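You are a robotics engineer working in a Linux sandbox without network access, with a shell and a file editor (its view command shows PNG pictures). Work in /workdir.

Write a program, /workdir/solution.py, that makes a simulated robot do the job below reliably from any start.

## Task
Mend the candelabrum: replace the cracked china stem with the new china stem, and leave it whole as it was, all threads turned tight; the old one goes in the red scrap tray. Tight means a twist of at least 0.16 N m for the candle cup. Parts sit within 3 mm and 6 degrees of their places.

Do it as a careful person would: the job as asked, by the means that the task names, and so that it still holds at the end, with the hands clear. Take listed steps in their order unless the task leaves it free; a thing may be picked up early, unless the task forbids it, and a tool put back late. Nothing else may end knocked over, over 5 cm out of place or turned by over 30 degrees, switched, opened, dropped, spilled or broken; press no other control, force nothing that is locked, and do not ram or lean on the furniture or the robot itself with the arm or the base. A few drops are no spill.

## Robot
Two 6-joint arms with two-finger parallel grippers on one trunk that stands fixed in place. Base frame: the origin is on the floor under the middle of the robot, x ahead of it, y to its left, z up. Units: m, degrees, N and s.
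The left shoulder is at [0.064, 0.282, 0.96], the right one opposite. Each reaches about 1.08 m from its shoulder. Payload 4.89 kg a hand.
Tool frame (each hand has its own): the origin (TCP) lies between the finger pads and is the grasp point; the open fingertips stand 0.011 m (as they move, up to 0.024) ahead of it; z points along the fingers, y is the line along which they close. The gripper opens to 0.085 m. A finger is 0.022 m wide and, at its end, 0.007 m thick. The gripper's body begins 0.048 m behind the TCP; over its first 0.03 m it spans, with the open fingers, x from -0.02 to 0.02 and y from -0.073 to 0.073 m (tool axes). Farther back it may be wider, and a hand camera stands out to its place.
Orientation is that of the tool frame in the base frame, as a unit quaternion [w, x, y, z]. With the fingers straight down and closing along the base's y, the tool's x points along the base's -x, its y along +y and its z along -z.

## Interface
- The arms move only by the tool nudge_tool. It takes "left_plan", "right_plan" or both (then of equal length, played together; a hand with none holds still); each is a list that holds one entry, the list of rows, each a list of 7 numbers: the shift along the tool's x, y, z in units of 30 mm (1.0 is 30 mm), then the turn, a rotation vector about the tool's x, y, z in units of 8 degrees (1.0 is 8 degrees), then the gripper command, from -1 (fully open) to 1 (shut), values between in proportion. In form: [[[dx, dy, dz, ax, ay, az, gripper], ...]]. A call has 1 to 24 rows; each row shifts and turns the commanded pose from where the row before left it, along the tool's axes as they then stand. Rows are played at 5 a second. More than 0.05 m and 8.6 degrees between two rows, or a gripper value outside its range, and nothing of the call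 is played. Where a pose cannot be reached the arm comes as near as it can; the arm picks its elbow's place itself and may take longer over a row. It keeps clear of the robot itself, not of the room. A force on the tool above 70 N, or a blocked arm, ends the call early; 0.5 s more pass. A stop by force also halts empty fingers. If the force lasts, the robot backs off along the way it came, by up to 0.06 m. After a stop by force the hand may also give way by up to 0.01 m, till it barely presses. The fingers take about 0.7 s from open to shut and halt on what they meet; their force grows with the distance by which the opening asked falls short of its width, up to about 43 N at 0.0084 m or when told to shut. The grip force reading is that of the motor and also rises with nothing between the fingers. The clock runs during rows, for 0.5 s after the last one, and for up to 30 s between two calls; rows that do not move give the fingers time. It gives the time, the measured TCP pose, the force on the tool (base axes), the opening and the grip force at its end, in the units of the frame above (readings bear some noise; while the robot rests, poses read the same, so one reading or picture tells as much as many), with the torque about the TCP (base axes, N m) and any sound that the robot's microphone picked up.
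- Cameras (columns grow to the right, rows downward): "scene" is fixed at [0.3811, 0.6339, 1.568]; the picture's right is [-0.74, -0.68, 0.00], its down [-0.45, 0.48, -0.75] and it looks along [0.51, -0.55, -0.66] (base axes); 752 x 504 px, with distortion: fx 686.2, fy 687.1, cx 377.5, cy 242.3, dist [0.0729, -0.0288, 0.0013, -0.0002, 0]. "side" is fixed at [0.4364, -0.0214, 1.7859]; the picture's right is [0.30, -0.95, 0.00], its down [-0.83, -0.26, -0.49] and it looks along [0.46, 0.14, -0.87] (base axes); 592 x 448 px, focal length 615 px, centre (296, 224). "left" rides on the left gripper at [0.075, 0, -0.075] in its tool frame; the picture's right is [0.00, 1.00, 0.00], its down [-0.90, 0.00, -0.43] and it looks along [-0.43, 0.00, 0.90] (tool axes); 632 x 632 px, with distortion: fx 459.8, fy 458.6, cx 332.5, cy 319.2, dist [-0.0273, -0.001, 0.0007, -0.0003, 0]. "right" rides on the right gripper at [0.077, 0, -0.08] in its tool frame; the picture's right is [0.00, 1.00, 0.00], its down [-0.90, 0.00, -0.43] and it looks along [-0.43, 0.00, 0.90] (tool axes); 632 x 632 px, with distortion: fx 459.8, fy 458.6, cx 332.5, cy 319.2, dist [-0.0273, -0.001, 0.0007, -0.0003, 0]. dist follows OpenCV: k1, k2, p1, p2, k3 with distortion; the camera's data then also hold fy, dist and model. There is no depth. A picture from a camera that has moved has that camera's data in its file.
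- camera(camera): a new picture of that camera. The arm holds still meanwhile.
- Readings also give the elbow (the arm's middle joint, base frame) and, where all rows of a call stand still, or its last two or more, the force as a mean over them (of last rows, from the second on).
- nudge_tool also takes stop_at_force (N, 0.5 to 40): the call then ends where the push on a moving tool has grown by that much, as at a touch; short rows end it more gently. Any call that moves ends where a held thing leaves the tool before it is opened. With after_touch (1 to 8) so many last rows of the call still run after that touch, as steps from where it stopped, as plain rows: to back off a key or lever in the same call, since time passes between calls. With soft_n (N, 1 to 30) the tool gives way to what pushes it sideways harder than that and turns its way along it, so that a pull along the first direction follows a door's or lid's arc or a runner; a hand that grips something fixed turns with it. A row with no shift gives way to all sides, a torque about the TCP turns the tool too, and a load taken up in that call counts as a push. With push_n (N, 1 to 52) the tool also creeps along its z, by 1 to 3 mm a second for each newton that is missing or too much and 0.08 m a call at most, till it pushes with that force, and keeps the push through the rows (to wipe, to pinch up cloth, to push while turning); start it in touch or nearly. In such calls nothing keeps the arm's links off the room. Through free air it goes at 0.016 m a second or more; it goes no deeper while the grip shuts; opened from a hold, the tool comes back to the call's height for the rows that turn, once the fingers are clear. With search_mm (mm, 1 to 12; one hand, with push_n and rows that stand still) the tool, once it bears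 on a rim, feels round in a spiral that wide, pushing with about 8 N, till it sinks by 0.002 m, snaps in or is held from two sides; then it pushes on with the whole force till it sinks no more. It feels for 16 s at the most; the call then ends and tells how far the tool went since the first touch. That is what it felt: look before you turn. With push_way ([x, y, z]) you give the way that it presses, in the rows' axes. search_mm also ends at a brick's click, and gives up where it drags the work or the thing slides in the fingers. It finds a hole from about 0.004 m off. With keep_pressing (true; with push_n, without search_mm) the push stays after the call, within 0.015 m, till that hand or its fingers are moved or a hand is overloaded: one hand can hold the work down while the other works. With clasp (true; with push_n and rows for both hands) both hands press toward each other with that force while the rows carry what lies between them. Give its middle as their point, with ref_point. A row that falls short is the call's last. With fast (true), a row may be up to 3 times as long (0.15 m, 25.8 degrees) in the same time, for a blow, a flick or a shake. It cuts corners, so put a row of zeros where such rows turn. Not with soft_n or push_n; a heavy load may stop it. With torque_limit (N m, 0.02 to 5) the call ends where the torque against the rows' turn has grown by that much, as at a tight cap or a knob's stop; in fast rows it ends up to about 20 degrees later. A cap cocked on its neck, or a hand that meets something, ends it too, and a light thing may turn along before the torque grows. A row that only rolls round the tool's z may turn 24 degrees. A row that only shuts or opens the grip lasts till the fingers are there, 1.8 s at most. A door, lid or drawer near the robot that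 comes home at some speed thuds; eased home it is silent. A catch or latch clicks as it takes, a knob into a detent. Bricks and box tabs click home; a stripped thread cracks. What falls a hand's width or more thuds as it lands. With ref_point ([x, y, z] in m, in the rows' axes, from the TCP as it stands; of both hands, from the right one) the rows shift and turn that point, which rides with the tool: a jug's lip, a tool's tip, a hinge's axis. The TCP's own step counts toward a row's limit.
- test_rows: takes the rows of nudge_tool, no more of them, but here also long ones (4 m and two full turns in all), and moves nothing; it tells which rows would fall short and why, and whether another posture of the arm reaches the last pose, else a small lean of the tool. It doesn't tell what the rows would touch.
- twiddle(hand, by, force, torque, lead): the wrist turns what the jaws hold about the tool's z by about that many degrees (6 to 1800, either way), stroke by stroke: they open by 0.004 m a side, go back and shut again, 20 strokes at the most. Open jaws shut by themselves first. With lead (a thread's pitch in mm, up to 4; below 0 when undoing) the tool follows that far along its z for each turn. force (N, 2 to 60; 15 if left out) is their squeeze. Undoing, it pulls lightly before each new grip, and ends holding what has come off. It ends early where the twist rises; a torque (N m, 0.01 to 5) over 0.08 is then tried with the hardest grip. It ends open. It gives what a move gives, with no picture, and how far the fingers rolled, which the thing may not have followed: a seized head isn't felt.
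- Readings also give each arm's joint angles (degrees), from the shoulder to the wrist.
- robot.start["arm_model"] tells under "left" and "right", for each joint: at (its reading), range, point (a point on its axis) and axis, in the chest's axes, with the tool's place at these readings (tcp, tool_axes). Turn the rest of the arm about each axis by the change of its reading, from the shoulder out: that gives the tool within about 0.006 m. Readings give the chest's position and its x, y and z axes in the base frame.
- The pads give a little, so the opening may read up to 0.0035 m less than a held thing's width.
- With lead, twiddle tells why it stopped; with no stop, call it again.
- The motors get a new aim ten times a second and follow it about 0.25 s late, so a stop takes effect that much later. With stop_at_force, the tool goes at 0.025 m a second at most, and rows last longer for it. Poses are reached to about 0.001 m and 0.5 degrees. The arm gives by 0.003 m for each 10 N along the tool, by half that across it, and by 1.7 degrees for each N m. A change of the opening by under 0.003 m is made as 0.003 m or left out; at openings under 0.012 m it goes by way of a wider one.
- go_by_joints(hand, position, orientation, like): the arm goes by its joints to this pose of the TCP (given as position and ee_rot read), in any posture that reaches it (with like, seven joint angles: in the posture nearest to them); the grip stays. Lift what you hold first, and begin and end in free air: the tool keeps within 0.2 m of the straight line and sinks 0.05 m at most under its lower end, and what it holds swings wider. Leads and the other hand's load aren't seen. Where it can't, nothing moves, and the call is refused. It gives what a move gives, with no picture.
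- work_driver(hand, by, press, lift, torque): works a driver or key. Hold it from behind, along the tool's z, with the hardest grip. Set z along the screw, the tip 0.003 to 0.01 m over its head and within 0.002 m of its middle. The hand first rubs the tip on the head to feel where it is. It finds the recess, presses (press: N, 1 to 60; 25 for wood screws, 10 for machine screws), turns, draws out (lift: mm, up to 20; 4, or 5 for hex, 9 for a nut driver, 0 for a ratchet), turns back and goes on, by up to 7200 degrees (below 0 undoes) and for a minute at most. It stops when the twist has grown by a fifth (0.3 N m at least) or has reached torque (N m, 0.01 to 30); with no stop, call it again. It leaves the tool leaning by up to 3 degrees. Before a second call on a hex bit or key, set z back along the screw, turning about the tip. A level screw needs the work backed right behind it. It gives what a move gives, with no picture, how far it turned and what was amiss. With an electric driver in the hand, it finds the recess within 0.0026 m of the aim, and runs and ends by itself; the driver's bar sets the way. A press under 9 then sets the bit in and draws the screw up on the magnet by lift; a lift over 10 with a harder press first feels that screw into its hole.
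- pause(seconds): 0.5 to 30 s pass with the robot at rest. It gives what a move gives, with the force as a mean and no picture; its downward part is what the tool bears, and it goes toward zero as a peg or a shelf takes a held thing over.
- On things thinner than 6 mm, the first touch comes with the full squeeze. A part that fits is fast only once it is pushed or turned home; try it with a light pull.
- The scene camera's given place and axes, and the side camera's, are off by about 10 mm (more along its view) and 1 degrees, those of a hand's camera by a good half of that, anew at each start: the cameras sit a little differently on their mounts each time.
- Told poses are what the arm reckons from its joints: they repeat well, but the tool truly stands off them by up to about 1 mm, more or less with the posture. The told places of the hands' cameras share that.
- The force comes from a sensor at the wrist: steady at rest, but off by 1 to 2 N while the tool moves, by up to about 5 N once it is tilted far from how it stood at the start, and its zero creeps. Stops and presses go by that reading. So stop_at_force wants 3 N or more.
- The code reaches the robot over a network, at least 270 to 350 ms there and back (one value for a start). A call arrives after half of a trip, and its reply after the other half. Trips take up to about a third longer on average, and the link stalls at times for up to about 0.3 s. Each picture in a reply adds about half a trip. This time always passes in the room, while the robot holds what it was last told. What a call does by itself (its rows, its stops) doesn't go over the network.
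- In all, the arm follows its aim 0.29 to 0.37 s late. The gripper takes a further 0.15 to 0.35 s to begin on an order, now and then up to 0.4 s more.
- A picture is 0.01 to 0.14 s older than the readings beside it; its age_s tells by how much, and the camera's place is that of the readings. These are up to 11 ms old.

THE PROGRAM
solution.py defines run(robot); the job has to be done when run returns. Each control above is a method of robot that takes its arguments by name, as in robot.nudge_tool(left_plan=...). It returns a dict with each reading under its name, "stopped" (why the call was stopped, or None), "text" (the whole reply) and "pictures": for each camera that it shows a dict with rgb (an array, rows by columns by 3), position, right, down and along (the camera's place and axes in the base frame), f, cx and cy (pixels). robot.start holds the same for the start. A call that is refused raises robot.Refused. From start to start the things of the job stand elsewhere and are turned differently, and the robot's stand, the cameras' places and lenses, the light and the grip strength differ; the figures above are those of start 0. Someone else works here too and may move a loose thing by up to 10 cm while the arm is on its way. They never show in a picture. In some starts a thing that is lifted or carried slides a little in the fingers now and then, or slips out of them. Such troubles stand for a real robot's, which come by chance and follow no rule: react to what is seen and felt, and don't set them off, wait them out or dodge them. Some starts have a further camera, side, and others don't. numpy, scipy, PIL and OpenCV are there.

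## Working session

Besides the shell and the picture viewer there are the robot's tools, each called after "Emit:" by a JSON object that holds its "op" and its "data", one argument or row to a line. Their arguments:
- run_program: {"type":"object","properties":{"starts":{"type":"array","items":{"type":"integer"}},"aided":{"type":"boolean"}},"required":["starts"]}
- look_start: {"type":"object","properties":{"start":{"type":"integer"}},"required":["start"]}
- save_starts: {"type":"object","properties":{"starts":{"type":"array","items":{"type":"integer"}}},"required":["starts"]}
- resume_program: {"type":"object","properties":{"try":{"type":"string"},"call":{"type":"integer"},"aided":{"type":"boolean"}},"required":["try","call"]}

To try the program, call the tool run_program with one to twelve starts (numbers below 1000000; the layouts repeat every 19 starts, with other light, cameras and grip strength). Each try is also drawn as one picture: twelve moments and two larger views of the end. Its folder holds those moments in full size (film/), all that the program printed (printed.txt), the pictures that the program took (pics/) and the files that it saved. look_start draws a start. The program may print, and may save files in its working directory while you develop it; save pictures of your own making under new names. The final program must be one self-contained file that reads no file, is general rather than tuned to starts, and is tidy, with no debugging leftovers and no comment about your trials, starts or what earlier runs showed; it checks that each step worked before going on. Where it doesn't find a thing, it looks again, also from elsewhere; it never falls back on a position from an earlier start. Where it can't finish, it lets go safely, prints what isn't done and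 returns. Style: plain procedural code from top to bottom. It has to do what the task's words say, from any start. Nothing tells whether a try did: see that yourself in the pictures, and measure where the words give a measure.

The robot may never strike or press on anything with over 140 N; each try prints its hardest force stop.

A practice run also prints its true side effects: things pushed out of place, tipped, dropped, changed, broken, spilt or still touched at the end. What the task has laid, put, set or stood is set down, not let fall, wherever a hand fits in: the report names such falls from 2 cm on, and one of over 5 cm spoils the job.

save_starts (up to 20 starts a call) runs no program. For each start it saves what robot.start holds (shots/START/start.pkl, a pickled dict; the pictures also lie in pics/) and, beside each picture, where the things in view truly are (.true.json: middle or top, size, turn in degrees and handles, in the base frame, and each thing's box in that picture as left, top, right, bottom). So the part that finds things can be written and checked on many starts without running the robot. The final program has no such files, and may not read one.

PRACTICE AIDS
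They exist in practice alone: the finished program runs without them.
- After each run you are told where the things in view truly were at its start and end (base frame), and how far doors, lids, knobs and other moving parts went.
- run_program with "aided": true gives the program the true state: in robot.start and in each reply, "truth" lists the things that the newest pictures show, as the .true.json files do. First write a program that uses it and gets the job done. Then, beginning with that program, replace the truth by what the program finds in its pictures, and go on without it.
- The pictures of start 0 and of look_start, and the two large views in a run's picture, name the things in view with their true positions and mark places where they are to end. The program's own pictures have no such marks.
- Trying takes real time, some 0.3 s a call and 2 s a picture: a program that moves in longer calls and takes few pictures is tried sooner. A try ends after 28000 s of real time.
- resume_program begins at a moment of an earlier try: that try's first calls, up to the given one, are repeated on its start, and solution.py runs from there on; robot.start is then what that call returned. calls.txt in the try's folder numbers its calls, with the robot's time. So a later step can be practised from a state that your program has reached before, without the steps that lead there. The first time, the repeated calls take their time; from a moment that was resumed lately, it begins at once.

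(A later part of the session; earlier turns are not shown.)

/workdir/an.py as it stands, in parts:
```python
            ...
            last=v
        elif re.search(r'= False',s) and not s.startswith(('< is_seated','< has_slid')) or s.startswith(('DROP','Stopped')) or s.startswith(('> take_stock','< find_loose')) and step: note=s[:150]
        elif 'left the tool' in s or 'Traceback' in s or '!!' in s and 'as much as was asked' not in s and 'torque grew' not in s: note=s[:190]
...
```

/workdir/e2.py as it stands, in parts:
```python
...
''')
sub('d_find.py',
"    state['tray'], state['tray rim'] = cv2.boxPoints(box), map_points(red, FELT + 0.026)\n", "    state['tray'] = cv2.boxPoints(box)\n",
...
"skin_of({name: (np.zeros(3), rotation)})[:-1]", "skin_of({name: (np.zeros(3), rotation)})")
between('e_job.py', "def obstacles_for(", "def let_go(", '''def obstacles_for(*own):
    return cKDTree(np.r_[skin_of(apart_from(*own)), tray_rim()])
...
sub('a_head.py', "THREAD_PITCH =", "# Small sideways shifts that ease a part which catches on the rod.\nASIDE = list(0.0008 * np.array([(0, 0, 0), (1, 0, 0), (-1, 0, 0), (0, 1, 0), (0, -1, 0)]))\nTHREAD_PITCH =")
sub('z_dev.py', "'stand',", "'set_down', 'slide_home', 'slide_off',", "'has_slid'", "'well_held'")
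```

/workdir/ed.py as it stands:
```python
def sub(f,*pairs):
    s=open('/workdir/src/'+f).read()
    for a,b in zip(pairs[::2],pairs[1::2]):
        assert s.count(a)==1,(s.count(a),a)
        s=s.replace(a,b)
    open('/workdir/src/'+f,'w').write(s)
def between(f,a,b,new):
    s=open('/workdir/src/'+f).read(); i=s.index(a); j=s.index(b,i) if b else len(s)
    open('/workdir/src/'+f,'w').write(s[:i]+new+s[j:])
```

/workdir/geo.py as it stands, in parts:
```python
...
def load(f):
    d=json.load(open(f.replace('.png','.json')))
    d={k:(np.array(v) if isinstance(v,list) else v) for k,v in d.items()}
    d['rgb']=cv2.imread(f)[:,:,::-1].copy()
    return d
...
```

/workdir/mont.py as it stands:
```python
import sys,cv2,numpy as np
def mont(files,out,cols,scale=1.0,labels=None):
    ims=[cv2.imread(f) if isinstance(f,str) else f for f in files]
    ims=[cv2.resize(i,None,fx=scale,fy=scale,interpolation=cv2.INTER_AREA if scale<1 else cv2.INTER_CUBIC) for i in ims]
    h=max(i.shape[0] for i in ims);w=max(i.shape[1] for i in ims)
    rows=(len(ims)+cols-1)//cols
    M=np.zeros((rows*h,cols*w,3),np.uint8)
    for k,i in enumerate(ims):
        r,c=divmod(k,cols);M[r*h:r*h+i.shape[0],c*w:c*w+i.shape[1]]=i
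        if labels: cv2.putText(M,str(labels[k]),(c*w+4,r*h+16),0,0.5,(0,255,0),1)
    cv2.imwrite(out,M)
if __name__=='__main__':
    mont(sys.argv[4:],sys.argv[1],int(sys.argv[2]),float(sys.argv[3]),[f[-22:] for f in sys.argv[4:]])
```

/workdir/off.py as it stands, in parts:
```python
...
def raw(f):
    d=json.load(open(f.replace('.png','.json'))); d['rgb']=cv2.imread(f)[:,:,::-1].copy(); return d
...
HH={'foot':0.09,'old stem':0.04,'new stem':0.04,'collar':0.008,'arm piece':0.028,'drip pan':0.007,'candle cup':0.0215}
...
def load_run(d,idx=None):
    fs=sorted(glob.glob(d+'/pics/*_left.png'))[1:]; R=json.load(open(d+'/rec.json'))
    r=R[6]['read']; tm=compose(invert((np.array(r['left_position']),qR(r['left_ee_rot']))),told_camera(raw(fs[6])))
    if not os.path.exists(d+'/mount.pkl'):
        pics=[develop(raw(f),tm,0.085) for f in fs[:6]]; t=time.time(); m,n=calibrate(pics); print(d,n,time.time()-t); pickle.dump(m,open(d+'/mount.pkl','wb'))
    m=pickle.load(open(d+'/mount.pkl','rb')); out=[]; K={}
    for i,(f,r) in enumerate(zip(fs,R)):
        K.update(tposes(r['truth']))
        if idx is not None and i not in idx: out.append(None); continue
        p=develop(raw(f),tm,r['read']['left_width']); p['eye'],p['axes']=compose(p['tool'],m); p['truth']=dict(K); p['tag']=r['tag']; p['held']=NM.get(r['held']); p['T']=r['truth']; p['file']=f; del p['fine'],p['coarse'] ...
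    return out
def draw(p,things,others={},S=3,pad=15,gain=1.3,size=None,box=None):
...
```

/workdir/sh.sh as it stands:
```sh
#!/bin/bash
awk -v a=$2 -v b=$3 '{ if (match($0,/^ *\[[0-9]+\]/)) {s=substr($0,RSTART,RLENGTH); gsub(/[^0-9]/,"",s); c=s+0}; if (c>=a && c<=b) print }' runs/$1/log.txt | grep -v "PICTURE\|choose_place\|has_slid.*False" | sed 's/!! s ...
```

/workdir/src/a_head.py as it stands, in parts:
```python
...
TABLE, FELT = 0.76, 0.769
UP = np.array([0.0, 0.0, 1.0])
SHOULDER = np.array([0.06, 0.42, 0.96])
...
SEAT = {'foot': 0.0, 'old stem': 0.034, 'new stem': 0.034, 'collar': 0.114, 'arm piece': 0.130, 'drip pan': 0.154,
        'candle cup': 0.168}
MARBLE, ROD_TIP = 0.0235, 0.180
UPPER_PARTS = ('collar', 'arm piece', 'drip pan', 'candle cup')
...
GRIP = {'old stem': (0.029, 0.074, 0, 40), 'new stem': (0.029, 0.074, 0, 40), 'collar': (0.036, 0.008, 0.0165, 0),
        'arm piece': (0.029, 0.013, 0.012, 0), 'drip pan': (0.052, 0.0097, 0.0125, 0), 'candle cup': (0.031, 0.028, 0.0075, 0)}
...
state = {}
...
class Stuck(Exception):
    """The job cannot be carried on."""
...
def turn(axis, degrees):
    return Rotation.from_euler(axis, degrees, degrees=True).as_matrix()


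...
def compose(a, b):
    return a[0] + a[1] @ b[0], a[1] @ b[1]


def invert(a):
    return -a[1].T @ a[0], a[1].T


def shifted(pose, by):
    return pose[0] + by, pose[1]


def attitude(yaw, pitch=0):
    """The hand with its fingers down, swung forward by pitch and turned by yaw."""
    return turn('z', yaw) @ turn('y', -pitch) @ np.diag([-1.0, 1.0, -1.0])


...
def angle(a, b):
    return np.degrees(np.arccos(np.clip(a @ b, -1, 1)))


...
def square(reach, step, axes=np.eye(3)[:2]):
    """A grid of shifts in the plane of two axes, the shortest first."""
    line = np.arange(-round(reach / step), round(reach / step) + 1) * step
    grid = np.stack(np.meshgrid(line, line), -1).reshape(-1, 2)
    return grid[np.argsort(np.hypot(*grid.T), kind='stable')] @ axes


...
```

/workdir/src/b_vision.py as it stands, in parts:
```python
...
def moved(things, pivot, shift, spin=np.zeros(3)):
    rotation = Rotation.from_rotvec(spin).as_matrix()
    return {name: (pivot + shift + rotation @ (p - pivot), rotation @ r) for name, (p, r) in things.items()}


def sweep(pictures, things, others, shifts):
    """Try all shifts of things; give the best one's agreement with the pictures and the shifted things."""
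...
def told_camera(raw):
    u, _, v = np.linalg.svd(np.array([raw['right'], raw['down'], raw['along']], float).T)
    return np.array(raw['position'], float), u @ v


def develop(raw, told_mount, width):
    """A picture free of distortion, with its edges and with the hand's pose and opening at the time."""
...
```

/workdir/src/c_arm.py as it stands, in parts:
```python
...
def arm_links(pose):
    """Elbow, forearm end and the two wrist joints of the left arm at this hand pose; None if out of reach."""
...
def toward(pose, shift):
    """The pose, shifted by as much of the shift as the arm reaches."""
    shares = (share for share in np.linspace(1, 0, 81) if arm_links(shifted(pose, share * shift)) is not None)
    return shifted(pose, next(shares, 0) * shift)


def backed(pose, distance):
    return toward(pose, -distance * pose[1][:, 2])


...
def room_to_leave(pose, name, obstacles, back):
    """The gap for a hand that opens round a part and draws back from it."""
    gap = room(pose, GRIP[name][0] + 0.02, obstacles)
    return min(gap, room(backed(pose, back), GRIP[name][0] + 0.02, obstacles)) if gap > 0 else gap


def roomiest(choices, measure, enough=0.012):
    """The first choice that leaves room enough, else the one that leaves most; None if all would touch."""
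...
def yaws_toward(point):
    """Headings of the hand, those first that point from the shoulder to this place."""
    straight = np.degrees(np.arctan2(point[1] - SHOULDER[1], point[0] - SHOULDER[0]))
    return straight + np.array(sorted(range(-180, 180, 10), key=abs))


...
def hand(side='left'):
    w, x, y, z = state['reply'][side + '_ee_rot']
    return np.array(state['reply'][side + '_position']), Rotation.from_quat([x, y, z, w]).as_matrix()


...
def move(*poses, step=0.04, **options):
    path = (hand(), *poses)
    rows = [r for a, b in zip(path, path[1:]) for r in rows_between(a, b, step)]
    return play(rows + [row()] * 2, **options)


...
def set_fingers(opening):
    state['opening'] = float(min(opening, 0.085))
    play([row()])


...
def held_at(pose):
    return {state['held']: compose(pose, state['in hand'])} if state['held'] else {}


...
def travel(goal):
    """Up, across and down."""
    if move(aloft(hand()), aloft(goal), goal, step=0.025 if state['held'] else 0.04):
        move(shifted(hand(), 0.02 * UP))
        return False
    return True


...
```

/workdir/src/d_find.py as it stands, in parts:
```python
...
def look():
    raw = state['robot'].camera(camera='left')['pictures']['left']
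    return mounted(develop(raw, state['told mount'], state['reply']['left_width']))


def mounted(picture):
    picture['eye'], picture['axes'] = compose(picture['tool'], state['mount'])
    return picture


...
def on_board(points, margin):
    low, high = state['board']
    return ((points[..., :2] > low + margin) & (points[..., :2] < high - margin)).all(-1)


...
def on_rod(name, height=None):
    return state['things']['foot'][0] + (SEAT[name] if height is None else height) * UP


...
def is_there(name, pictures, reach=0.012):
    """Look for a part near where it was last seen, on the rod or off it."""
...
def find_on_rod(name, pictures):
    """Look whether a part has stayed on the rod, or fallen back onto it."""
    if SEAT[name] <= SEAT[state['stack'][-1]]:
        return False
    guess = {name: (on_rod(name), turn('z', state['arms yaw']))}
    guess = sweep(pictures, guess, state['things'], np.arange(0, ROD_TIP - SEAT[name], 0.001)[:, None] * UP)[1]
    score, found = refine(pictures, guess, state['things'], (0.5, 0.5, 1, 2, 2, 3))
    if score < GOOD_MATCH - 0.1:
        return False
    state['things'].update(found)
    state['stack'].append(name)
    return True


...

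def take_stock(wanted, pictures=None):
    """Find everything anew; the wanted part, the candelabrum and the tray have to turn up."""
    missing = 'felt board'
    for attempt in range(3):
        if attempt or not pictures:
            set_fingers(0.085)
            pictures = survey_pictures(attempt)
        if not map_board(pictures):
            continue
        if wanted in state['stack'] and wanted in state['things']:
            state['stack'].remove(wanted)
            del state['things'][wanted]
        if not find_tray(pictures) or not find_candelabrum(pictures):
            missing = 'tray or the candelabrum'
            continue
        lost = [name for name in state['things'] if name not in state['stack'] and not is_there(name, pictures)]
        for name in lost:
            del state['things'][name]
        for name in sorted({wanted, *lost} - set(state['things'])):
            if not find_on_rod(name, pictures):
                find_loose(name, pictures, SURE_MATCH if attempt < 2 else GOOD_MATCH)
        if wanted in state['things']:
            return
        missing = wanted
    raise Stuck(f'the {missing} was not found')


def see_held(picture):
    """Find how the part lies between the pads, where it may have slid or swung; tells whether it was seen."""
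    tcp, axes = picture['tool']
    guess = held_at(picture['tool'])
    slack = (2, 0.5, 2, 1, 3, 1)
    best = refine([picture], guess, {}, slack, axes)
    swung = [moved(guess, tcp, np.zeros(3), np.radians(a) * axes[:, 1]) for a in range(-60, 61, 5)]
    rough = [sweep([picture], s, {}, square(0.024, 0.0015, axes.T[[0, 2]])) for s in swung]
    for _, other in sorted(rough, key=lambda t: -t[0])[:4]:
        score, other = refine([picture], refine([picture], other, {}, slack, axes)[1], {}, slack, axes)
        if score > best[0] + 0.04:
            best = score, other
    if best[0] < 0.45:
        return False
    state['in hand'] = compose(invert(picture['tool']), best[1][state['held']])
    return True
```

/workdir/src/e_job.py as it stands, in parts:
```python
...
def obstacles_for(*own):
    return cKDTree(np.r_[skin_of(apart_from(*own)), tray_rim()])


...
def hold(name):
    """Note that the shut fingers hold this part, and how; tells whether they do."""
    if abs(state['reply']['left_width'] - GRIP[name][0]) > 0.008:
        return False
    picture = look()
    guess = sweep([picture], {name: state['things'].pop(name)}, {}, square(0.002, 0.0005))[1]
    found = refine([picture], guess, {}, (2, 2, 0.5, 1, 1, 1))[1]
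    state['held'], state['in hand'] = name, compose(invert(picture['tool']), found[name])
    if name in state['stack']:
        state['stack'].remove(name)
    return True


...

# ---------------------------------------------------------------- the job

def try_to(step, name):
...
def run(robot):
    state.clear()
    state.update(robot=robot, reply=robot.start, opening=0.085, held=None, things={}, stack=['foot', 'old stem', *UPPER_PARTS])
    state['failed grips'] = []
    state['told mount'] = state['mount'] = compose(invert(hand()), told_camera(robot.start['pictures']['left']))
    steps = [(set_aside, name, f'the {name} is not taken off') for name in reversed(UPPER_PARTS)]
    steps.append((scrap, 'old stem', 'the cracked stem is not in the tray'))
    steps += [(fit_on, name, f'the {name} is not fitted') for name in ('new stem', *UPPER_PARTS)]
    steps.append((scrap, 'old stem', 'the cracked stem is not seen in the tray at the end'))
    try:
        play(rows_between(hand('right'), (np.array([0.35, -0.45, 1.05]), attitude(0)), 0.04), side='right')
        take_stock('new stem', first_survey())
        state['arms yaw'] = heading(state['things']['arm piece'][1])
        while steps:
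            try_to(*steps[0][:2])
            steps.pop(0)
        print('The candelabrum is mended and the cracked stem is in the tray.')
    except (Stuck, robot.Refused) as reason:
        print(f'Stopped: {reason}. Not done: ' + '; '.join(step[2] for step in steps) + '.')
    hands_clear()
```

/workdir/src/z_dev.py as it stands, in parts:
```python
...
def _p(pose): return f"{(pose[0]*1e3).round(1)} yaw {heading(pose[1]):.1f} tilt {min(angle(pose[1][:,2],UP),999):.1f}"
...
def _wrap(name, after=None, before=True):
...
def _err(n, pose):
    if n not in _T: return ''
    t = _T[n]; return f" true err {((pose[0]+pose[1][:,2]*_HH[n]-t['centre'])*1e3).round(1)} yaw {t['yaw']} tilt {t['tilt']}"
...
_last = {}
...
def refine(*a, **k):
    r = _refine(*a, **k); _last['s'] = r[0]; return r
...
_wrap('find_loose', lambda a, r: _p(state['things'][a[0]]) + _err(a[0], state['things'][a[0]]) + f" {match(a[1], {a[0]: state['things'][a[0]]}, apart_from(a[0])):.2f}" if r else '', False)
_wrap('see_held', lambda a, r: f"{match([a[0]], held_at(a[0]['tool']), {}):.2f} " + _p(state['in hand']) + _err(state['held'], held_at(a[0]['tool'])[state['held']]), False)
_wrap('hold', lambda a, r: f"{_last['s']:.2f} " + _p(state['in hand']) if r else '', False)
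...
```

```bash
cd /workdir && grep -h "refit \[arm piece\]" runs/019_start40/log.txt | sed 's/  */ /g; s/\[pic\(,pic\)*\]//' | cut -c1-150 | head -8; for d in runs/015_* runs/019_*; do echo -n "${d:5} "; grep -h "refit \[arm piece\]" $d/log.txt | head -2 | sed -E 's/.*= (\w+) ([0-9.]+) \[.*\] yaw (\S+) tilt.*true err.* yaw (\S+) tilt.*/\2 \3 \4 |/' | tr '\n' ' '; grep -h "refit \[arm piece\]" $d/log.txt | tail -1 | sed -E 's/.*= (\w+) ([0-9.]+) \[.*\] yaw (\S+) tilt.*true err.* yaw (\S+) tilt.*/\2 \3 \4/'; done
```

```text
 < refit [arm piece]  0.002 = True 0.73 [762. 203.2 898.5] yaw 86.3 tilt 0.0 true err [ 0. -0.8 -0.5] yaw -94.0 tilt 0 
 < refit [arm piece]  0.002 = True 0.72 [762.2 203.2 899.1] yaw 86.3 tilt 0.0 true err [ 0.2 -0.8 0.1] yaw -94.0 tilt 0 
 < refit [arm piece]  0.001 = False 0.34 [762.8 203.7 899.3] yaw 86.2 tilt 0.0 true err [-0.2 -0.3 0.3] yaw -91.0 tilt 0 
 < refit [arm piece]  0.001 = True 0.54 [763.1 204.3 901.7] yaw 89.3 tilt 1.1 true err [-0.1 -0.1 2.6] yaw -91.0 tilt 0 
 < refit [arm piece]  0.001 = True 0.77 [762.7 203. 899.3] yaw 89.1 tilt 0.4 true err [ 0.5 -1. 0.3] yaw -91.0 tilt 0 
 < refit [arm piece]  0.012 = True 0.72 [778.3 461.4 770.1] yaw -0.1 tilt 1.7 true err [ 0.4 -0.5 0.1] yaw 180.0 tilt 2 
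 < refit [arm piece]  0.012 = True 0.73 [778.3 461.2 769.8] yaw -0.0 tilt 1.8 true err [ 0.3 -0.7 -0.2] yaw 180.0 tilt 2 
 < refit [arm piece]  0.012 = True 0.76 [778.5 461.2 769.5] yaw -0.1 tilt 1.8 true err [ 0.5 -0.7 -0.5] yaw 180.0 tilt 2 
015_start19 0.76 58.5 -122.0 | 0.77 58.5 -122.0 | 0.75 58.7 -121.0
015_start21 0.73 86.3 -94.0 | 0.72 86.3 -94.0 | 0.77 86.5 -93.0
015_start26 0.75 49.5 -130.0 | 0.73 49.5 -130.0 | 0.72 49.8 -130.0
015_start27 0.75 52.4 -128.0 | 0.74 52.3 -128.0 | 0.81 52.4 -128.0
015_start28 0.77 -80.2 -80.0 | 0.77 -80.2 -80.0 | 0.75 -79.3 -79.0
015_start29 0.74 48.9 -131.0 | 0.73 48.8 -131.0 | 0.75 49.2 -131.0
015_start31 0.71 79.2 -101.0 | 0.70 79.2 -101.0 | 0.72 79.6 -100.0
015_start33 0.79 -70.4 -71.0 | 0.77 -70.5 -71.0 | 0.76 -70.3 -70.0
015_start35 0.80 -39.5 -39.0 | 0.79 -39.5 -39.0 | 0.78 -39.0 -39.0
015_start37 0.76 66.7 -113.0 | 0.74 66.7 -113.0 | 0.76 66.9 -113.0
019_start38 0.74 58.3 -122.0 | 0.74 58.3 -122.0 | 0.79 0.1 -180.0
019_start39 0.75 57.7 -122.0 | 0.74 57.7 -122.0 | 0.73 57.7 -122.0
019_start40 0.73 86.3 -94.0 | 0.72 86.3 -94.0 | 0.76 89.3 -91.0
019_start41 0.79 -64.9 -65.0 | 0.78 -64.9 -65.0 | 0.80 -0.1 0.0
019_start42 0.80 -45.8 -46.0 | 0.78 -45.7 -46.0 | 0.77 -45.4 -45.0
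019_start43 0.78 -74.7 -75.0 | 0.76 -74.7 -75.0 | 0.79 -74.3 -74.0
019_start45 0.76 49.5 -130.0 | 0.75 49.6 -130.0 | 0.79 0.1 -180.0
019_start47 0.77 -80.0 -80.0 | 0.77 -79.9 -80.0 | 0.80 0.3 0.0
019_start49 0.74 42.0 -138.0 | 0.73 42.0 -138.0 | 0.69 42.2 -138.0
019_start50 0.71 79.1 -101.0 | 0.71 79.1 -101.0 | 0.75 79.5 -100.0
```

```bash
cd /workdir && python3 - <<'E'
import pickle
R=pickle.load(open('runs/019_start40/rec.pkl','rb'))
print([(r['call'],r['truth']['arm piece']['yaw'],r['truth']['drip pan']['yaw'],r['truth']['collar']['yaw'],r['truth']['old stem']['yaw'],r['truth']['foot']['yaw']) for r in R[6:19]])
E
./sh.sh 019_start40 18 36 120
```

```text
[(15, -94.0, -94.0, -94.0, -94.0, -94.0), (17, -94.0, -94.0, -94.0, -94.0, -94.0), (81, -91.0, -91.0, -91.0, -91.0, -91.0), (83, -91.0, -91.0, -91.0, -91.0, -91.0), (86, -91.0, -91.0, -91.0, -91.0, -91.0), (90, -91.0, -91.0, -91.0, -91.0, -91.0), (93, -91.0, -91.0, -91.0, -91.0, -91.0), (95, -91.0, -91.0, -91.0, -91.0, -91.0), (100, -91.0, -95.0, -91.0, -91.0, -91.0), (103, -91.0, -95.0, -91.0, -91.0, -91.0), (105, -91.0, 180.0, -91.0, -91.0, -91.0), (109, -91.0, 180.0, -91.0, -91.0, -91.0), (112, -91.0, 180.0, -91.0, -91.0, -91.0)]
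[18] 3r [ 762.5 204. 1020.9] y0.0 p0.3 F[0.01, 0.32, -0.23] Mz0.0 w0.0504 
[19] 12r [762.5 203.1 973.1] y-0.0 p0.5 F[0.22, 0.66, -0.39] Mz0.0 w0.0504 
[20] 6r [762.7 202.9 972.9] y-135.1 p0.2 F[0.2, 0.3, -0.3] Mz0.01 w0.0504 
[21] 3r [761.5 203.3 972.8] y-134.9 p0.1 F[0.02, 0.41, -0.3] Mz0.0 w0.0504 
[22] 3r [761.5 203.3 972.8] y-134.9 p0.1 F[0.07, 0.39, -0.25] Mz0.01 w0.0504 
[23] 3r [762.8 203.8 972.8] y-135.4 p0.4 F[-0.11, 0.4, -0.3] Mz0.02 w0.0504 
[24] 1r [762.7 203.9 973. ] y-135.4 p0.4 F[-0.53, 0.76, 0.01] Mz0.02 w0.0313 
[25] 13r [763.4 202.3 974.1] y134.8 p0.3 F[1.1, -3.2, -1.0] Mz-0.01 w0.0313 
[26] 1r [762.9 203.8 973.5] y134.8 p0.3 F[0.52, -0.83, -0.91] Mz0.0 w0.0455 
[27] 12r [763.3 203.4 973.5] y-135.3 p0.3 F[0.0, 0.7, -0.1] Mz0.0 w0.0455 
[28] 3r [761.6 203.1 973.5] y-135.1 p0.3 F[-0.06, 0.3, -0.34] Mz0.0 w0.0455 
[29] 1r [762.5 202.2 973.8] y-135.1 p0.3 F[1.73, -1.24, -0.12] Mz0.0 w0.0313 
[30] 13r [762.8 203.1 974.7] y135.1 p0.0 F[2.3, -0.9, -0.4] Mz-0.04 w0.0313 
[31] 1r [761.9 203.5 974.8] y135.2 p0.0 F[1.42, -0.29, -0.67] Mz-0.01 w0.0455 
[32] 12r [761.7 203.6 974.9] y-135.1 p0.3 F[-0.2, 0.7, 0.0] Mz-0.01 w0.0455 
[33] 3r [761.9 203.5 974.7] y-135.0 p0.3 F[-0.03, 0.39, -0.19] Mz0.0 w0.0455 
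[34] 1r [762.7 202.6 975. ] y-135.0 p0.3 F[2.4, -1.37, -0.05] Mz-0.01 w0.0313 
[35] 13r [762.6 203.4 975.8] y135.3 p0.3 F[3.0, -1.3, -0.1] Mz-0.03 w0.0313 
[36] 1r [762.4 203.5 975.7] y135.3 p0.3 F[0.64, -0.12, -0.36] Mz0.0 w0.0449 
```

```bash
cd /workdir && ./sh.sh 019_start50 178 228 125 | grep -v "well_held" | sed 's/Mz[-0-9.]* //; s/w0.02[0-9]* //'
```

```text
[178] 6r [762.4 114. 872.5] y-23.9 p40.2 F[0.23, 0.07, -2.01] 
seen 0.75 [47.6 0.9 55.5] yaw -18.4 tilt 139.7 e [-0.7 0.5 -0. ] yaw -51.0 tilt 0 
< take = True 
> put_on_rod
[180] 15r [ 878.4 116.4 1042. ] y-20.3 p40.2 F[0.36, -0.02, -2.16] 
seen 0.69 [48.5 1.1 55.9] yaw -17.2 tilt 136.1 e [ 1.3 -0.6 -0.3] yaw -48.0 tilt 0 
< refit [foot]  0.006 = True 0.86 [877.7 116.5 769.5] yaw 0.2 tilt 0.0 e [ 0.7 -0.5 0.5] yaw -101.0 tilt 0 
[182] 3r [ 874.2 117.5 1027.8] y-20.4 p44.0 F[0.02, -0.01, -1.48] 
[183] 3r [ 874.2 117.2 1027.5] y-19.9 p43.8 F[0.41, 0.28, -1.72] 
[184] 3r [ 874. 118.1 1027.8] y-20.6 p43.9 F[0.28, 0.11, -1.94] 
[185] 17r [ 873.6 118. 1019.9] y-20.5 p43.8 F[-0.8, 0.6, -1.8] STOP 15 
[186] 8r [ 874.2 118. 1043.9] y-20.5 p43.8 F[0.15, -0.05, -2.11] 
[187] 5r [ 874.3 117.9 1043.5] y-20.5 p43.8 F[0.07, 0.0, -2.08] 
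seen 0.74 [48.6 1.2 55.8] yaw -17.3 tilt 136.1 e [ 0.5 -0.1 -0.9] yaw -48.0 tilt 3 
< refit [foot]  0.006 = True 0.84 [877.5 116.6 769.5] yaw 0.2 tilt 0.0 e [ 0.5 -0.4 0.5] yaw -101.0 tilt 0 
[189] 3r [ 873.3 117. 1026.7] y-20.5 p43.8 F[0.32, 0.5, -1.6] 
[190] 3r [ 874.1 117.8 1027.3] y-20.0 p44.2 F[-0.1, 0.56, -1.6] 
[191] 3r [ 874.3 117.7 1027.1] y-20.5 p43.8 F[0.09, 0.18, -1.8] 
[192] 17r [ 873.6 117.6 1013.8] y-20.6 p43.6 F[-0.94, 0.9, -1.26] 
> slide_home
[193] 24r [ 872.8 117.3 1006.2] y-20.6 p43.8 F[-0.3, 0.1, -2.1] STOP 4 
< lower [873.3 117.8 877.4] yaw -20.6 tilt 136.1 = 0.1288 
seen 0.74 [48.7 1.2 55.7] yaw -17.2 tilt 136.0 e [ 0.3 -0.4 -0.8] yaw -48.0 tilt 3 
[195] 4r [ 874. 118.1 1009. ] y-20.5 p43.7 F[-1.31, -0.62, -2.68] 
[196] 24r [873.6 117.9 988.4] y-20.6 p43.8 F[0.0, 0.2, -2.4] STOP 8 
< lower [873.5 117.6 877.4] yaw -20.6 tilt 136.0 = 0.111 
seen 0.75 [48.9 1. 55.5] yaw -17.3 tilt 136.1 e [ 0.7 -0.2 -0.5] yaw -48.0 tilt 3 
[198] 4r [873. 118.1 993.2] y-20.5 p44.3 F[2.12, 0.12, -2.11] 
[199] 24r [872.9 118. 992.2] y-20.5 p44.3 F[0.7, 0.2, -0.4] STOP 3 
< lower [872.6 117.7 877.4] yaw -20.6 tilt 136.1 = 0.1148 
seen 0.76 [49. 1. 55.4] yaw -17.3 tilt 136.0 e [ 0.3 -0.3 -0.8] yaw -48.0 tilt 3 
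[201] 4r [873.7 118.6 995.5] y-20.6 p44.1 F[-0.66, -0.09, -2.4] 
[202] 24r [873.7 118.3 991. ] y-20.5 p44.2 F[1.2, 0.0, -0.5] STOP 4 
< lower [873.2 118.6 877.4] yaw -20.6 tilt 136.0 = 0.1136 
seen 0.75 [49. 0.9 55.3] yaw -17.3 tilt 136.0 e [ 0.6 0.2 -0.3] yaw -48.0 tilt 3 
[204] 4r [873.7 117.7 994.4] y-20.5 p44.0 F[-1.43, 1.09, -3.2] 
[205] 24r [873.8 117.5 987.1] y-20.5 p44.2 F[0.7, 1.0, -2.5] STOP 5 
< lower [873.9 117.3 877.4] yaw -20.6 tilt 136.0 = 0.1097 
seen 0.77 [49.2 0.8 55. ] yaw -17.4 tilt 136.1 e [ 0.4 -0.2 0.2] yaw -48.0 tilt 3 
[207] 24r [874.1 117.4 984. ] y-20.5 p44.0 F[0.3, 0.3, -2.1] STOP 4 
< lower [874.1 117.3 877.3] yaw -20.6 tilt 136.1 = 0.1067 
seen 0.76 [49.3 0.7 54.9] yaw -17.5 tilt 136.1 e [ 0.7 -0.3 -0.5] yaw -48.0 tilt 3 
[209] 4r [874.4 117.2 987.4] y-20.5 p43.7 F[-1.31, 1.91, -3.39] 
[210] 24r [875.1 117.1 970.4] y-20.6 p43.9 F[-0.6, 0.2, -1.8] STOP 7 
< lower [875. 117.1 877.2] yaw -20.6 tilt 136.1 = 0.0932 
seen 0.75 [49.8 0.6 54.2] yaw -17.6 tilt 136.2 e [-0.2 -0.2 0.1] yaw -48.0 tilt 2 
[212] 4r [875.1 117.4 974.2] y-20.5 p44.1 F[1.6, -1.07, -2.41] 
[213] 24r [875.2 117. 966.9] y-20.6 p44.0 F[2.1, 0.1, -2.6] STOP 5 
< lower [874.5 117.1 877.1] yaw -20.6 tilt 136.2 = 0.0898 
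seen 0.76 [50. 0.4 53.9] yaw -17.6 tilt 136.2 e [-0.5 -0.2 -0.4] yaw -48.0 tilt 2 
[215] 4r [875.4 117.5 970.4] y-20.5 p44.0 F[1.91, -0.73, -3.07] 
[216] 24r [875.2 117.3 963.8] y-20.4 p43.9 F[1.7, -1.5, -3.5] STOP 4 
< lower [875.4 117.7 877. ] yaw -20.6 tilt 136.2 = 0.0868 
seen 0.77 [50.1 0.4 53.8] yaw -17.7 tilt 136.2 e [-0.6 0.1 0.1] yaw -48.0 tilt 2 
[218] 4r [875.4 116.8 968.1] y-20.5 p43.9 F[-0.46, 1.74, -2.93] 
[219] 24r [876.5 116.3 882. ] y-20.6 p43.5 F[0.28, 0.16, -1.76] 
[220] 13r [876. 116.2 876.7] y-20.4 p43.5 F[0.6, 0.5, 0.7] STOP 11 
< lower [875.3 116.2 877. ] yaw -20.6 tilt 136.2 = -0.0003 
[221] 1r [876. 116.2 876.6] y-20.4 p43.5 F[0.23, 0.13, -0.23] w0.0486 
[222] 9r [791.9 147. 971. ] y-20.4 p43.5 F[-0.11, 0.35, -0.94] w0.0486 
< slide_home = True 
< put_on_rod = True 
< refit [stack]  0.012 = True 0.70 [877.9 116.1 769.5] yaw 0.2 tilt 0.0 e [ 0.9 -0.9 0.5] yaw -101.0 tilt 0 
< refit [new stem]  0.001 = True 0.61 [875.9 116.2 803.5] yaw 3.4 tilt 0.0 e [-1.1 0.2 0.5] yaw -47.0 tilt 0 
< is_seated new stem = True 
< try_to = None 
> try_to fit_on collar
< is_seated collar = False 
> take collar
< choose_grip collar = [868.9 321.9 793.6] yaw -0.0 tilt 180.0 
[224] 15r [869.3 322.3 858.9] y-0.1 p0.4 F[0.55, -0.35, -0.13] w0.0555 
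< refit [collar]  0.012 = True 0.90 [868.6 321.9 769.1] yaw 0.2 tilt 0.0 e [-0.4 -0.1 0.1] yaw -101.0 tilt 0 
< choose_grip collar = [868.6 321.9 793.6] yaw -0.0 tilt 180.0 
[226] 4r [868.7 321.5 838.9] y-0.1 p0.2 F[0.53, -0.29, 0.29] w0.0555 
[227] 12r [868.8 321.4 794.1] y-0.1 p0.5 F[-0.03, -0.22, 0.4] w0.0555 
[228] 3r [868.3 322.1 793. ] y0.5 p0.2 F[-0.13, -0.3, 0.28] w0.0555 
```

```bash
cd /workdir && cat > t12.py <<'E'
"""in-hand estimates against truth"""
from off import *
import re,collections
rows=[]
for d in sorted(glob.glob('runs/01[59]_*')):
    R=pickle.load(open(d+'/rec.pkl','rb')); fs=sorted(glob.glob(d+'/pics/*_left.png'))[1:]
    for k,r in enumerate(R[:-1]):
        st=r['state']; n=st['held']
        if not n: continue
        j=json.load(open(fs[k].replace('.png','.json'))); tool=compose(told_camera(j),invert(st['told mount']))
        if not R[k-1]['state']['held']: first=st['in hand']; c0=None
        T=r['truth'][n]; c=tool[1].T@(np.array(T['centre'])-tool[0])
        if c0 is None: c0=c
        after=R[k+1]['state']['in hand']
        t0=angle(compose(tool,first)[1][:,2],UP); t1=angle(compose(tool,after)[1][:,2],UP)
        e0=(first[0]+first[1][:,2]*HH[n]-c)*1e3; e1=(after[0]+after[1][:,2]*HH[n]-c)*1e3
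        rows.append((d[5:],r['call'],n,T['tilt'],t0,t1,e0,e1,k))
pickle.dump(rows,open('inhand.pkl','wb'))
by=collections.defaultdict(list)
for r in rows: by[r[2]].append(r)
for n,v in by.items():
    print(n,len(v),'tilt err first/after rms',np.sqrt(np.mean([(r[3]-r[4])**2 for r in v])).round(2),np.sqrt(np.mean([(r[3]-r[5])**2 for r in v])).round(2),'pos after',np.mean([r[7] for r in v],0).round(2),np.std([r[7] for r in v],0).round(2))
last=None
for r in rows:
    if (abs(r[3]-r[4])>2.2 or np.abs(r[6]).max()>2.5) and last!=(r[0],r[2]):
        print(*r[:4],f'first {r[4]:.1f} after {r[5]:.1f}',r[6].round(1),r[7].round(1)); last=(r[0],r[2])
E
python3 t12.py
```

```text
candle cup 104 tilt err first/after rms 0.48 0.67 pos after [-0.41  0.13  0.09] [0.54 0.6  0.45]
drip pan 110 tilt err first/after rms 0.33 0.31 pos after [ 0.28  0.13 -0.3 ] [0.5  0.6  0.35]
arm piece 96 tilt err first/after rms 0.3 0.27 pos after [-0.02  0.15 -0.31] [0.48 0.61 0.38]
collar 92 tilt err first/after rms 0.32 0.39 pos after [ 0.55  0.23 -0.28] [0.56 0.58 0.38]
old stem 60 tilt err first/after rms 0.65 1.55 pos after [ 0.45  0.25 -0.01] [0.65 0.61 0.84]
new stem 129 tilt err first/after rms 13.51 13.62 pos after [ 0.36 -5.62 -4.51] [13.88 46.97 38.31]
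015_start19 196 new stem 0 first 3.3 after 1.3 [-0.7  0.1  0.6] [0.3 0.4 0.3]
015_start26 136 arm piece 0 first 0.5 after 0.2 [ 0.3  0.2 -6.7] [0.5 0.4 0.1]
015_start28 172 new stem 1 first 0.1 after 0.4 [ 2.6 -0.5 -2.4] [ 2.3 -0.2 -0.9]
015_start28 198 collar 0 first 0.4 after 0.4 [ 2.6  0.1 -0.1] [2.2 0.1 0.2]
015_start31 291 new stem 1 first 3.3 after 2.0 [ 0.2  0.8 -0.5] [0.4 0.9 0.6]
015_start35 122 arm piece 0 first 0.2 after 0.5 [-0.4  0.2 -4.1] [-0.5  0.1 -0.6]
015_start35 309 candle cup 1 first 0.1 after 0.9 [ -0.8   0.5 -11.5] [-0.4  0.3 -0.2]
015_start37 205 collar 0 first 0.2 after 0.0 [ 0.9  0.8 -4.3] [0.8 0.7 0. ]
019_start40 261 new stem 90 first 0.4 after 0.2 [-134.9 -510.1   28.5] [-134.6 -510.1   28.4]
019_start43 184 old stem 0 first 0.8 after 0.0 [ 2.5  1.5 -2.7] [ 0.2  1.3 -0.8]
019_start47 79 candle cup 0 first 0.0 after 0.3 [-0.4  0.6  5. ] [-0.4  0.6  0.3]
019_start47 119 arm piece 0 first 0.2 after 0.1 [ 0.5  0.9 -5.3] [ 0.6  1.1 -0.1]
```

```bash
cd /workdir && cat > t13.py <<'E'
from off import *
rows=pickle.load(open('inhand.pkl','rb')); ims=[]
sel=[r for r in rows if 'stem' in r[2] and r[3]==0 and r[5]>2.5][:6]+[r for r in rows if 'stem' in r[2] and r[3]==0 and r[5]<0.6][::12]
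for r in sel:
    d='runs/'+r[0]; k=r[8]; R=pickle.load(open(d+'/rec.pkl','rb')); fs=sorted(glob.glob(d+'/pics/*_left.png'))[1:]
    state.clear(); state.update(R[k]['state']); p=mounted(develop(raw(fs[k]),state['told mount'],R[k]['width'])); n=r[2]
    tcp,axes=p['tool']; c=np.array(R[k]['truth'][n]['centre']); g={n:(c-0.04*UP,np.eye(3))}; out=[]
    for a in range(-8,9,2):
        s=moved(g,c,np.zeros(3),np.radians(a)*axes[:,1]); s=sweep([p],s,{},square(0.003,0.0005,axes.T[[0,2]]))[1]
        sc,s=refine([p],s,{},(2,1,2,0.5,0,0.5),axes); out.append(f'{sc:.2f}')
        if a==0 and len(ims)<4: ims.append(draw(p,s,size=420,pad=25,gain=1))
    print(*r[:3],round(r[5],1),' '.join(out))
mont(ims,'v/a.png',4)
E
python3 t13.py
```

```text
015_start19 193 new stem 3.5 0.59 0.66 0.67 0.66 0.69 0.76 0.74 0.68 0.63
015_start31 210 new stem 3.3 0.57 0.56 0.63 0.63 0.65 0.65 0.67 0.62 0.52
015_start31 288 new stem 4.8 0.62 0.63 0.64 0.59 0.64 0.63 0.67 0.65 0.59
019_start50 157 old stem 4.6 0.63 0.68 0.68 0.69 0.73 0.75 0.79 0.71 0.65
019_start50 181 new stem 3.7 0.56 0.59 0.59 0.61 0.64 0.69 0.65 0.58 0.56
015_start19 156 old stem 0.3 0.64 0.65 0.65 0.73 0.80 0.78 0.78 0.69 0.65
015_start26 184 old stem 0.3 0.64 0.63 0.61 0.70 0.74 0.75 0.73 0.68 0.64
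015_start29 150 old stem 0.4 0.60 0.66 0.66 0.74 0.78 0.79 0.76 0.68 0.62
015_start33 153 old stem 0.1 0.66 0.70 0.70 0.77 0.78 0.78 0.78 0.75 0.68
015_start37 185 new stem 0.2 0.59 0.69 0.59 0.70 0.74 0.78 0.72 0.67 0.59
019_start43 191 old stem 0.2 0.61 0.68 0.69 0.75 0.78 0.71 0.74 0.71 0.67
```

View /workdir/v/a.png

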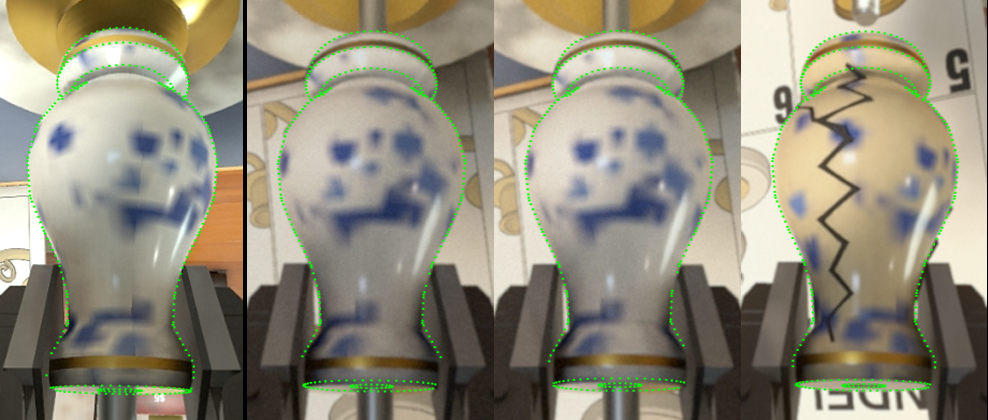

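```bash
cd /workdir && python3 - <<'E'
from ed import *
between('d_find.py',"    slack = (2, 0.5, 2, 1, 3, 1)\n","    if best[0] < 0.45:",'''    shifts = square(0.024, 0.0015, axes.T[[0, 2]])
    steady, free = (2, 0.5, 2, 0.3, 0.3, 1), (2, 0.5, 2, 1, 3, 1)
    best = refine([picture], guess, {}, steady, axes)
    slid = sweep([picture], guess, {}, shifts)[1]
    swung = [moved(guess, tcp, np.zeros(3), np.radians(a) * axes[:, 1]) for a in range(-60, 61, 5)]
    swung = sorted((sweep([picture], s, {}, shifts) for s in swung), key=lambda t: -t[0])[:3]
    # One view tells little about a small swing, so a swing needs a greater lead than a slide.
    for other, slack, lead in [(slid, steady, 0.03)] + [(s, free, 0.12) for _, s in swung]:
        score, other = refine([picture], refine([picture], other, {}, slack, axes)[1], {}, slack, axes)
        if score > best[0] + lead:
            best = score, other
''')
sub('e_job.py',"(2, 2, 0.5, 1, 1, 1)","(2, 2, 0.5, 0.3, 0.3, 1)")
sub('d_find.py',"""    guess = {name: (on_rod(name), turn('z', state['arms yaw']))}
    guess = sweep(pictures, guess, state['things'], np.arange(0, ROD_TIP - SEAT[name], 0.001)[:, None] * UP)[1]
    score, found = refine(pictures, guess, state['things'], (0.5, 0.5, 1, 2, 2, 3))
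""","""    lifts = np.arange(0, ROD_TIP - SEAT[name], 0.001)[:, None] * UP
    tries = [sweep(pictures, {name: (on_rod(name), turn('z', yaw))}, state['things'], lifts)
             for yaw in (range(-90, 90, 2) if name == 'arm piece' else [0])]
    score, found = refine(pictures, max(tries, key=lambda t: t[0])[1], state['things'], (0.5, 0.5, 1, 0, 0, 3))
""")
sub('z_dev.py',"_wrap('see_held'","_wrap('find_on_rod', lambda a, r: _p(state['things'][a[0]]) + _err(a[0], state['things'][a[0]]) + f\" {_last['s']:.2f}\" if r else '', False)\n_wrap('see_held'")
s=open('an.py').read().replace("'< find_loose'","'< find_loose','< find_on_rod'"); open('an.py','w').write(s)
E
cat > t14.py <<'E'
"""replay hold and see_held"""
from off import *
import collections
by=collections.defaultdict(list)
for d in sys.argv[1:]:
    R=pickle.load(open(d+'/rec.pkl','rb')); fs=sorted(glob.glob(d+'/pics/*_left.png'))[1:]
    for k,r in enumerate(R[:-1]):
        st=r['state']; n=R[k+1]['state']['held'] or st['held']
        if not n: continue
        if not st['held'] and n not in st['things'] : continue
        p=mounted.__globals__['state']; keep=p.get('in hand'); p.clear(); p.update(st); pic=mounted(develop(raw(fs[k]),st['told mount'],r['width']))
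        if not st['held']:
            if abs(r['width']-GRIP[n][0])>0.008: p['in hand']=R[k+1]['state']['in hand']; continue
            p['reply']={'left_width':r['width']}; hold.__globals__['look']=lambda: pic; hold(n); ok=True
        else:
            p['in hand']=keep if R[k-1]['state']['held'] or keep is not None else st['in hand']
            ok=see_held(pic)
        T=r['truth'][n]; q=held_at(pic['tool'])[n]; e=pic['tool'][1].T@(q[0]+q[1][:,2]*HH[n]-T['centre'])*1e3; t=angle(q[1][:,2],UP)-T['tilt']
        if np.abs(e).max()<100: by[n].append([*e,t])
        if not ok or np.abs(e).max()>2.2 or abs(t)>2: print(d[5:],r['call'],n,ok,e.round(1),round(t,1),T['tilt'],flush=True)
for n,v in by.items(): print(n,len(v),np.mean(v,0).round(2),np.std(v,0).round(2))
E
(timeout 575 python3 t14.py runs/015_* > /tmp/a.txt 2>&1 & timeout 575 python3 t14.py runs/019_* > /tmp/b.txt 2>&1; wait); cat /tmp/a.txt /tmp/b.txt | sed 's/  */ /g; s/_start/ /' | awk '{k=$1 $2 $4 $5; if (k!=l || $1 !~ /^01/) print; l=k}'
```

```text
015 19 196 new stem True [ 1.5 0.3 -1. ] 2.7 0
015 28 127 collar True [ 2.3 -0.1 -0.3] 0.0 0
015 28 172 new stem True [ 2.3 -0.2 -0.9] -0.5 1
015 28 194 collar True [ 2.3 -0.6 -0.2] 0.0 0
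015 31 291 new stem True [ 1.3 0.8 -0.5] 2.0 1
candle cup 82 [-0.31 0.15 0.06 0.01] [0.51 0.68 0.36 0.43]
drip pan 93 [ 0.27 0.12 -0.3 -0.16] [0.56 0.57 0.29 0.4 ]
arm piece 74 [ 0.01 0.15 -0.22 0.16] [0.54 0.64 0.35 0.23]
collar 75 [ 0.71 0.27 -0.27 0.1 ] [0.67 0.51 0.29 0.18]
old stem 40 [ 0.61 0.2 -0.42 0.14] [0.64 0.48 0.42 0.35]
new stem 106 [ 0.87 0.18 -0.59 0.24] [0.69 0.49 0.44 0.85]
019 40 259 new stem True [-115.5 -510.2 51.8] -89.9 90
019 43 180 old stem True [ 2.9 1.6 -2.2] 0.0 0
019 49 340 candle cup True [-4.4 0.6 6.2] 0.8 90
candle cup 60 [-0.46 0.14 0.2 -0.05] [0.86 0.55 1.21 0.61]
drip pan 55 [ 0.16 0.18 -0.34 -0.18] [0.41 0.58 0.41 0.45]
arm piece 58 [-0.01 0.1 -0.41 0.12] [0.43 0.58 0.37 0.22]
collar 54 [ 0.56 0.17 -0.44 0.09] [0.42 0.65 0.38 0.25]
old stem 40 [ 0.6 0.28 -0.37 0.08] [0.67 0.73 0.66 0.46]
new stem 43 [ 0.74 0.2 -0.54 0.14] [0.44 0.57 0.59 0.46]
```

```bash
cd /workdir && cat > t15.py <<'E'
from off import *
for s in range(19):
    T={}
    for f in glob.glob(f'shots/{s}/**/*.true.json',recursive=True):
        j=json.load(open(f)); j=j.get('things',j) if isinstance(j,dict) else j
        for t in j: T[t['name']]=t
    if s==0: print(list(T))
    def g(n):
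        k=[x for x in T if n in x]
        if not k: return None
        t=T[k[0]]; return np.array(t.get('centre',t.get('middle',t.get('top'))))
    f,n,t=g('marble'),g('new china'),g('tray')
    if t is None: t=g('goal')
    d=lambda p: '' if p is None else f'{p[0]:.3f} {p[1]:6.3f} d{np.hypot(*(p-SHOULDER)[:2]):.3f}'
    print(s,'foot',d(f),'| new',d(n),'| tray',d(t))
E
python3 t15.py
```

```text
['marble foot', 'new china stem', 'brass collar', 'brass arm piece', 'drip pan', 'candle cup', 'cracked china stem', 'red scrap tray']
0 foot 0.857  0.267 d0.812 | new 0.844  0.109 d0.843 | tray 0.885 -0.074 d0.962
1 foot 0.741  0.326 d0.687 | new 0.787  0.130 d0.783 | tray 0.789 -0.045 d0.865
2 foot 0.762  0.204 d0.734 | new 0.712 -0.111 d0.841 | tray 0.788 -0.217 d0.967
3 foot 0.710  0.176 d0.694 | new 0.673 -0.019 d0.754 | tray 0.750 -0.135 d0.886
4 foot 0.789  0.240 d0.751 | new 0.905  0.103 d0.903 | tray 0.850 -0.135 d0.965
5 foot 0.672  0.121 d0.681 | new 0.802 -0.027 d0.866 | tray 0.750 -0.235 d0.951
6 foot 0.803  0.069 d0.822 | new 0.874  0.204 d0.842 | tray 0.845 -0.238 d1.024
7 foot 0.798  0.254 d0.756 | new 0.754 -0.002 d0.812 | tray 0.847 -0.109 d0.948
8 foot 0.814  0.259 d0.771 | new 0.747  0.056 d0.777 | tray 0.886 -0.141 d0.998
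9 foot 0.698  0.261 d0.658 | new 0.612  0.012 d0.686 | tray 0.750 -0.085 d0.855
10 foot 0.873  0.296 d0.822 | new 0.909  0.096 d0.909 | tray 0.900 -0.135 d1.007
11 foot 0.712  0.262 d0.671 | new 0.698  0.074 d0.726 | tray 0.747 -0.099 d0.861
12 foot 0.877  0.117 d0.871 | new 0.763  0.114 d0.767 | tray 0.831 -0.108 d0.934
13 foot 0.716  0.314 d0.665 | new 0.654  0.117 d0.667 | tray 0.750 -0.085 d0.855
14 foot 0.822  0.121 d0.819 | new 0.894 -0.055 d0.960 | tray 0.886 -0.191 d1.027
15 foot 0.821  0.260 d0.778 | new 0.791  0.081 d0.806 | tray 0.850 -0.135 d0.965
16 foot 0.751  0.208 d0.723 | new 0.787 -0.002 d0.841 | tray 0.714 -0.158 d0.873
17 foot 0.738  0.315 d0.686 | new 0.863  0.247 d0.821 | tray 0.789 -0.109 d0.901
18 foot 0.856  0.254 d0.813 | new 0.838  0.064 d0.856 | tray 0.849 -0.171 d0.986
```

```bash
cd /workdir && grep -m3 -A4 "> unscrew_cup" runs/019_start50/log.txt | cut -c1-110; python3 - <<'E'
from ed import *
sub('e_job.py','''# ---------------------------------------------------------------- the job
''','''# ---------------------------------------------------------------- moving the whole candelabrum

def carry_to(goal):
    """Lift the candelabrum by its cup just clear of the felt, set it down at the goal and find it anew."""
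    name, start = 'candle cup', state['things']['foot'][0]
    obstacles = obstacles_for(name, 'drip pan', 'foot')
    poses = [(on_rod(name) + 0.03 * UP, attitude(yaw, pitch)) for pitch in (40, 30) for yaw in yaws_toward(start)[:9]]
    pose = roomiest([p for p in poses if arm_links(shifted(p, goal - start + 0.04 * UP)) is not None],
                    lambda p: room_to_leave(p, name, obstacles, 0.065))
    if pose is None:
        raise Stuck('there is no room to grip the candelabrum')
    state['opening'] = 0.05
    if travel(backed(pose, 0.065)) and is_there(name, [look()]):
        pose = on_rod(name) + 0.03 * UP, pose[1]
        if not move(backed(pose, 0.05), pose, step=0.005, stop_at_force=8):
            set_fingers(0)
            landed = shifted(pose, goal - start)
            if move(shifted(pose, 0.012 * UP), shifted(landed, 0.012 * UP), landed, step=0.003):
                move((np.r_[hand()[0][:2], pose[0][2]], pose[1]), step=0.003, stop_at_force=15)
            set_fingers(0.06)
        move(backed(hand(), 0.065), step=0.02)
    take_stock(name)


def bring_near(name):
    """Carry the candelabrum nearer if it stands too far off for an upright hand; tells whether it is in reach."""
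    start = state['things'][name][0]
    if arm_links((start + (ROD_TIP + 0.055) * UP, attitude(0))) is not None:
        return True
    state.setdefault('home', start)
    obstacles = obstacles_for(*state['stack'])
    for goal in start + square(0.14, 0.01):
        free = on_board(goal, 0.065) and obstacles.query(np.linspace(start, goal, 8) + 0.02 * UP)[0].min() > 0.075
        if free and arm_links((goal + (ROD_TIP + 0.1) * UP, attitude(0))) is not None:
            carry_to(goal)
            return False
    raise Stuck('the candelabrum is out of reach')


def put_back(name):
    """Carry the candelabrum back if it was brought nearer; tells whether it stands where it stood."""
    if 'home' not in state or np.linalg.norm(state['things'][name][0] - state['home']) < 0.025:
        return True
    carry_to(state['home'])
    return False


# ---------------------------------------------------------------- the job
''',
"""    steps = [(set_aside, name, f'the {name} is not taken off') for name in reversed(UPPER_PARTS)]
""","""    steps = [(bring_near, 'foot', 'the candelabrum is not within reach')]
    steps += [(set_aside, name, f'the {name} is not taken off') for name in reversed(UPPER_PARTS)]
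""",
"""    steps.append((scrap, 'old stem', 'the cracked stem is not seen""","""    steps.append((put_back, 'foot', 'the candelabrum is not back in its place'))
    steps.append((scrap, 'old stem', 'the cracked stem is not seen""")
sub('e_job.py',"""        move(backed(hand(), 0.065), step=0.02)
    take_stock(name)
""","""        move(backed(hand(), 0.065), step=0.02)
    take_stock()
""")
sub('d_find.py','def take_stock(wanted, pictures=None):','def take_stock(wanted=\'foot\', pictures=None):',
"if wanted in state['stack'] and wanted in state['things']:","if wanted in state['stack'][1:] and wanted in state['things']:")
E
cat > t16.py <<'E'
from off import *
for d in np.arange(0.80,0.9,0.01):
    p=SHOULDER+d*np.array([0.937,-0.349,0]); p[2]=FELT
    print(round(d,2),round(toward((p+0.1*UP,attitude(0)),0.3*UP)[0][2]-FELT,3),end=' | ')
print(toward((np.array([0.877,0.117,0.9]),attitude(0)),0.16*UP)[0]-FELT*UP)
E
python3 t16.py
```

```text
 > unscrew_cup
  [16] t42.8 13r [ 876.5  115.9 1003.7] y-0.0 p0.2 F[-0.51, -0.22, 0.36] Mz0.01 w0.0505 
  [17] PICTURE
  < refit [foot,old stem,collar,arm piece,drip pan,candle cup] [pic] 0.012 = True 0.73 [877.1 116.6 769.4] yaw
  < refit [candle cup] [pic] 0.001 = True 0.71 [877.1 116.6 937.4] yaw -0.0 tilt 0.0 true err [ 0.1 -0.4  0.9]
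0.8 0.378 | 0.81 0.362 | 0.82 0.344 | 0.83 0.325 | 0.84 0.306 | 0.85 0.284 | 0.86 0.261 | 0.87 0.239 | 0.88 0.209 | 0.89 0.179 | [0.877 0.117 0.233]
```

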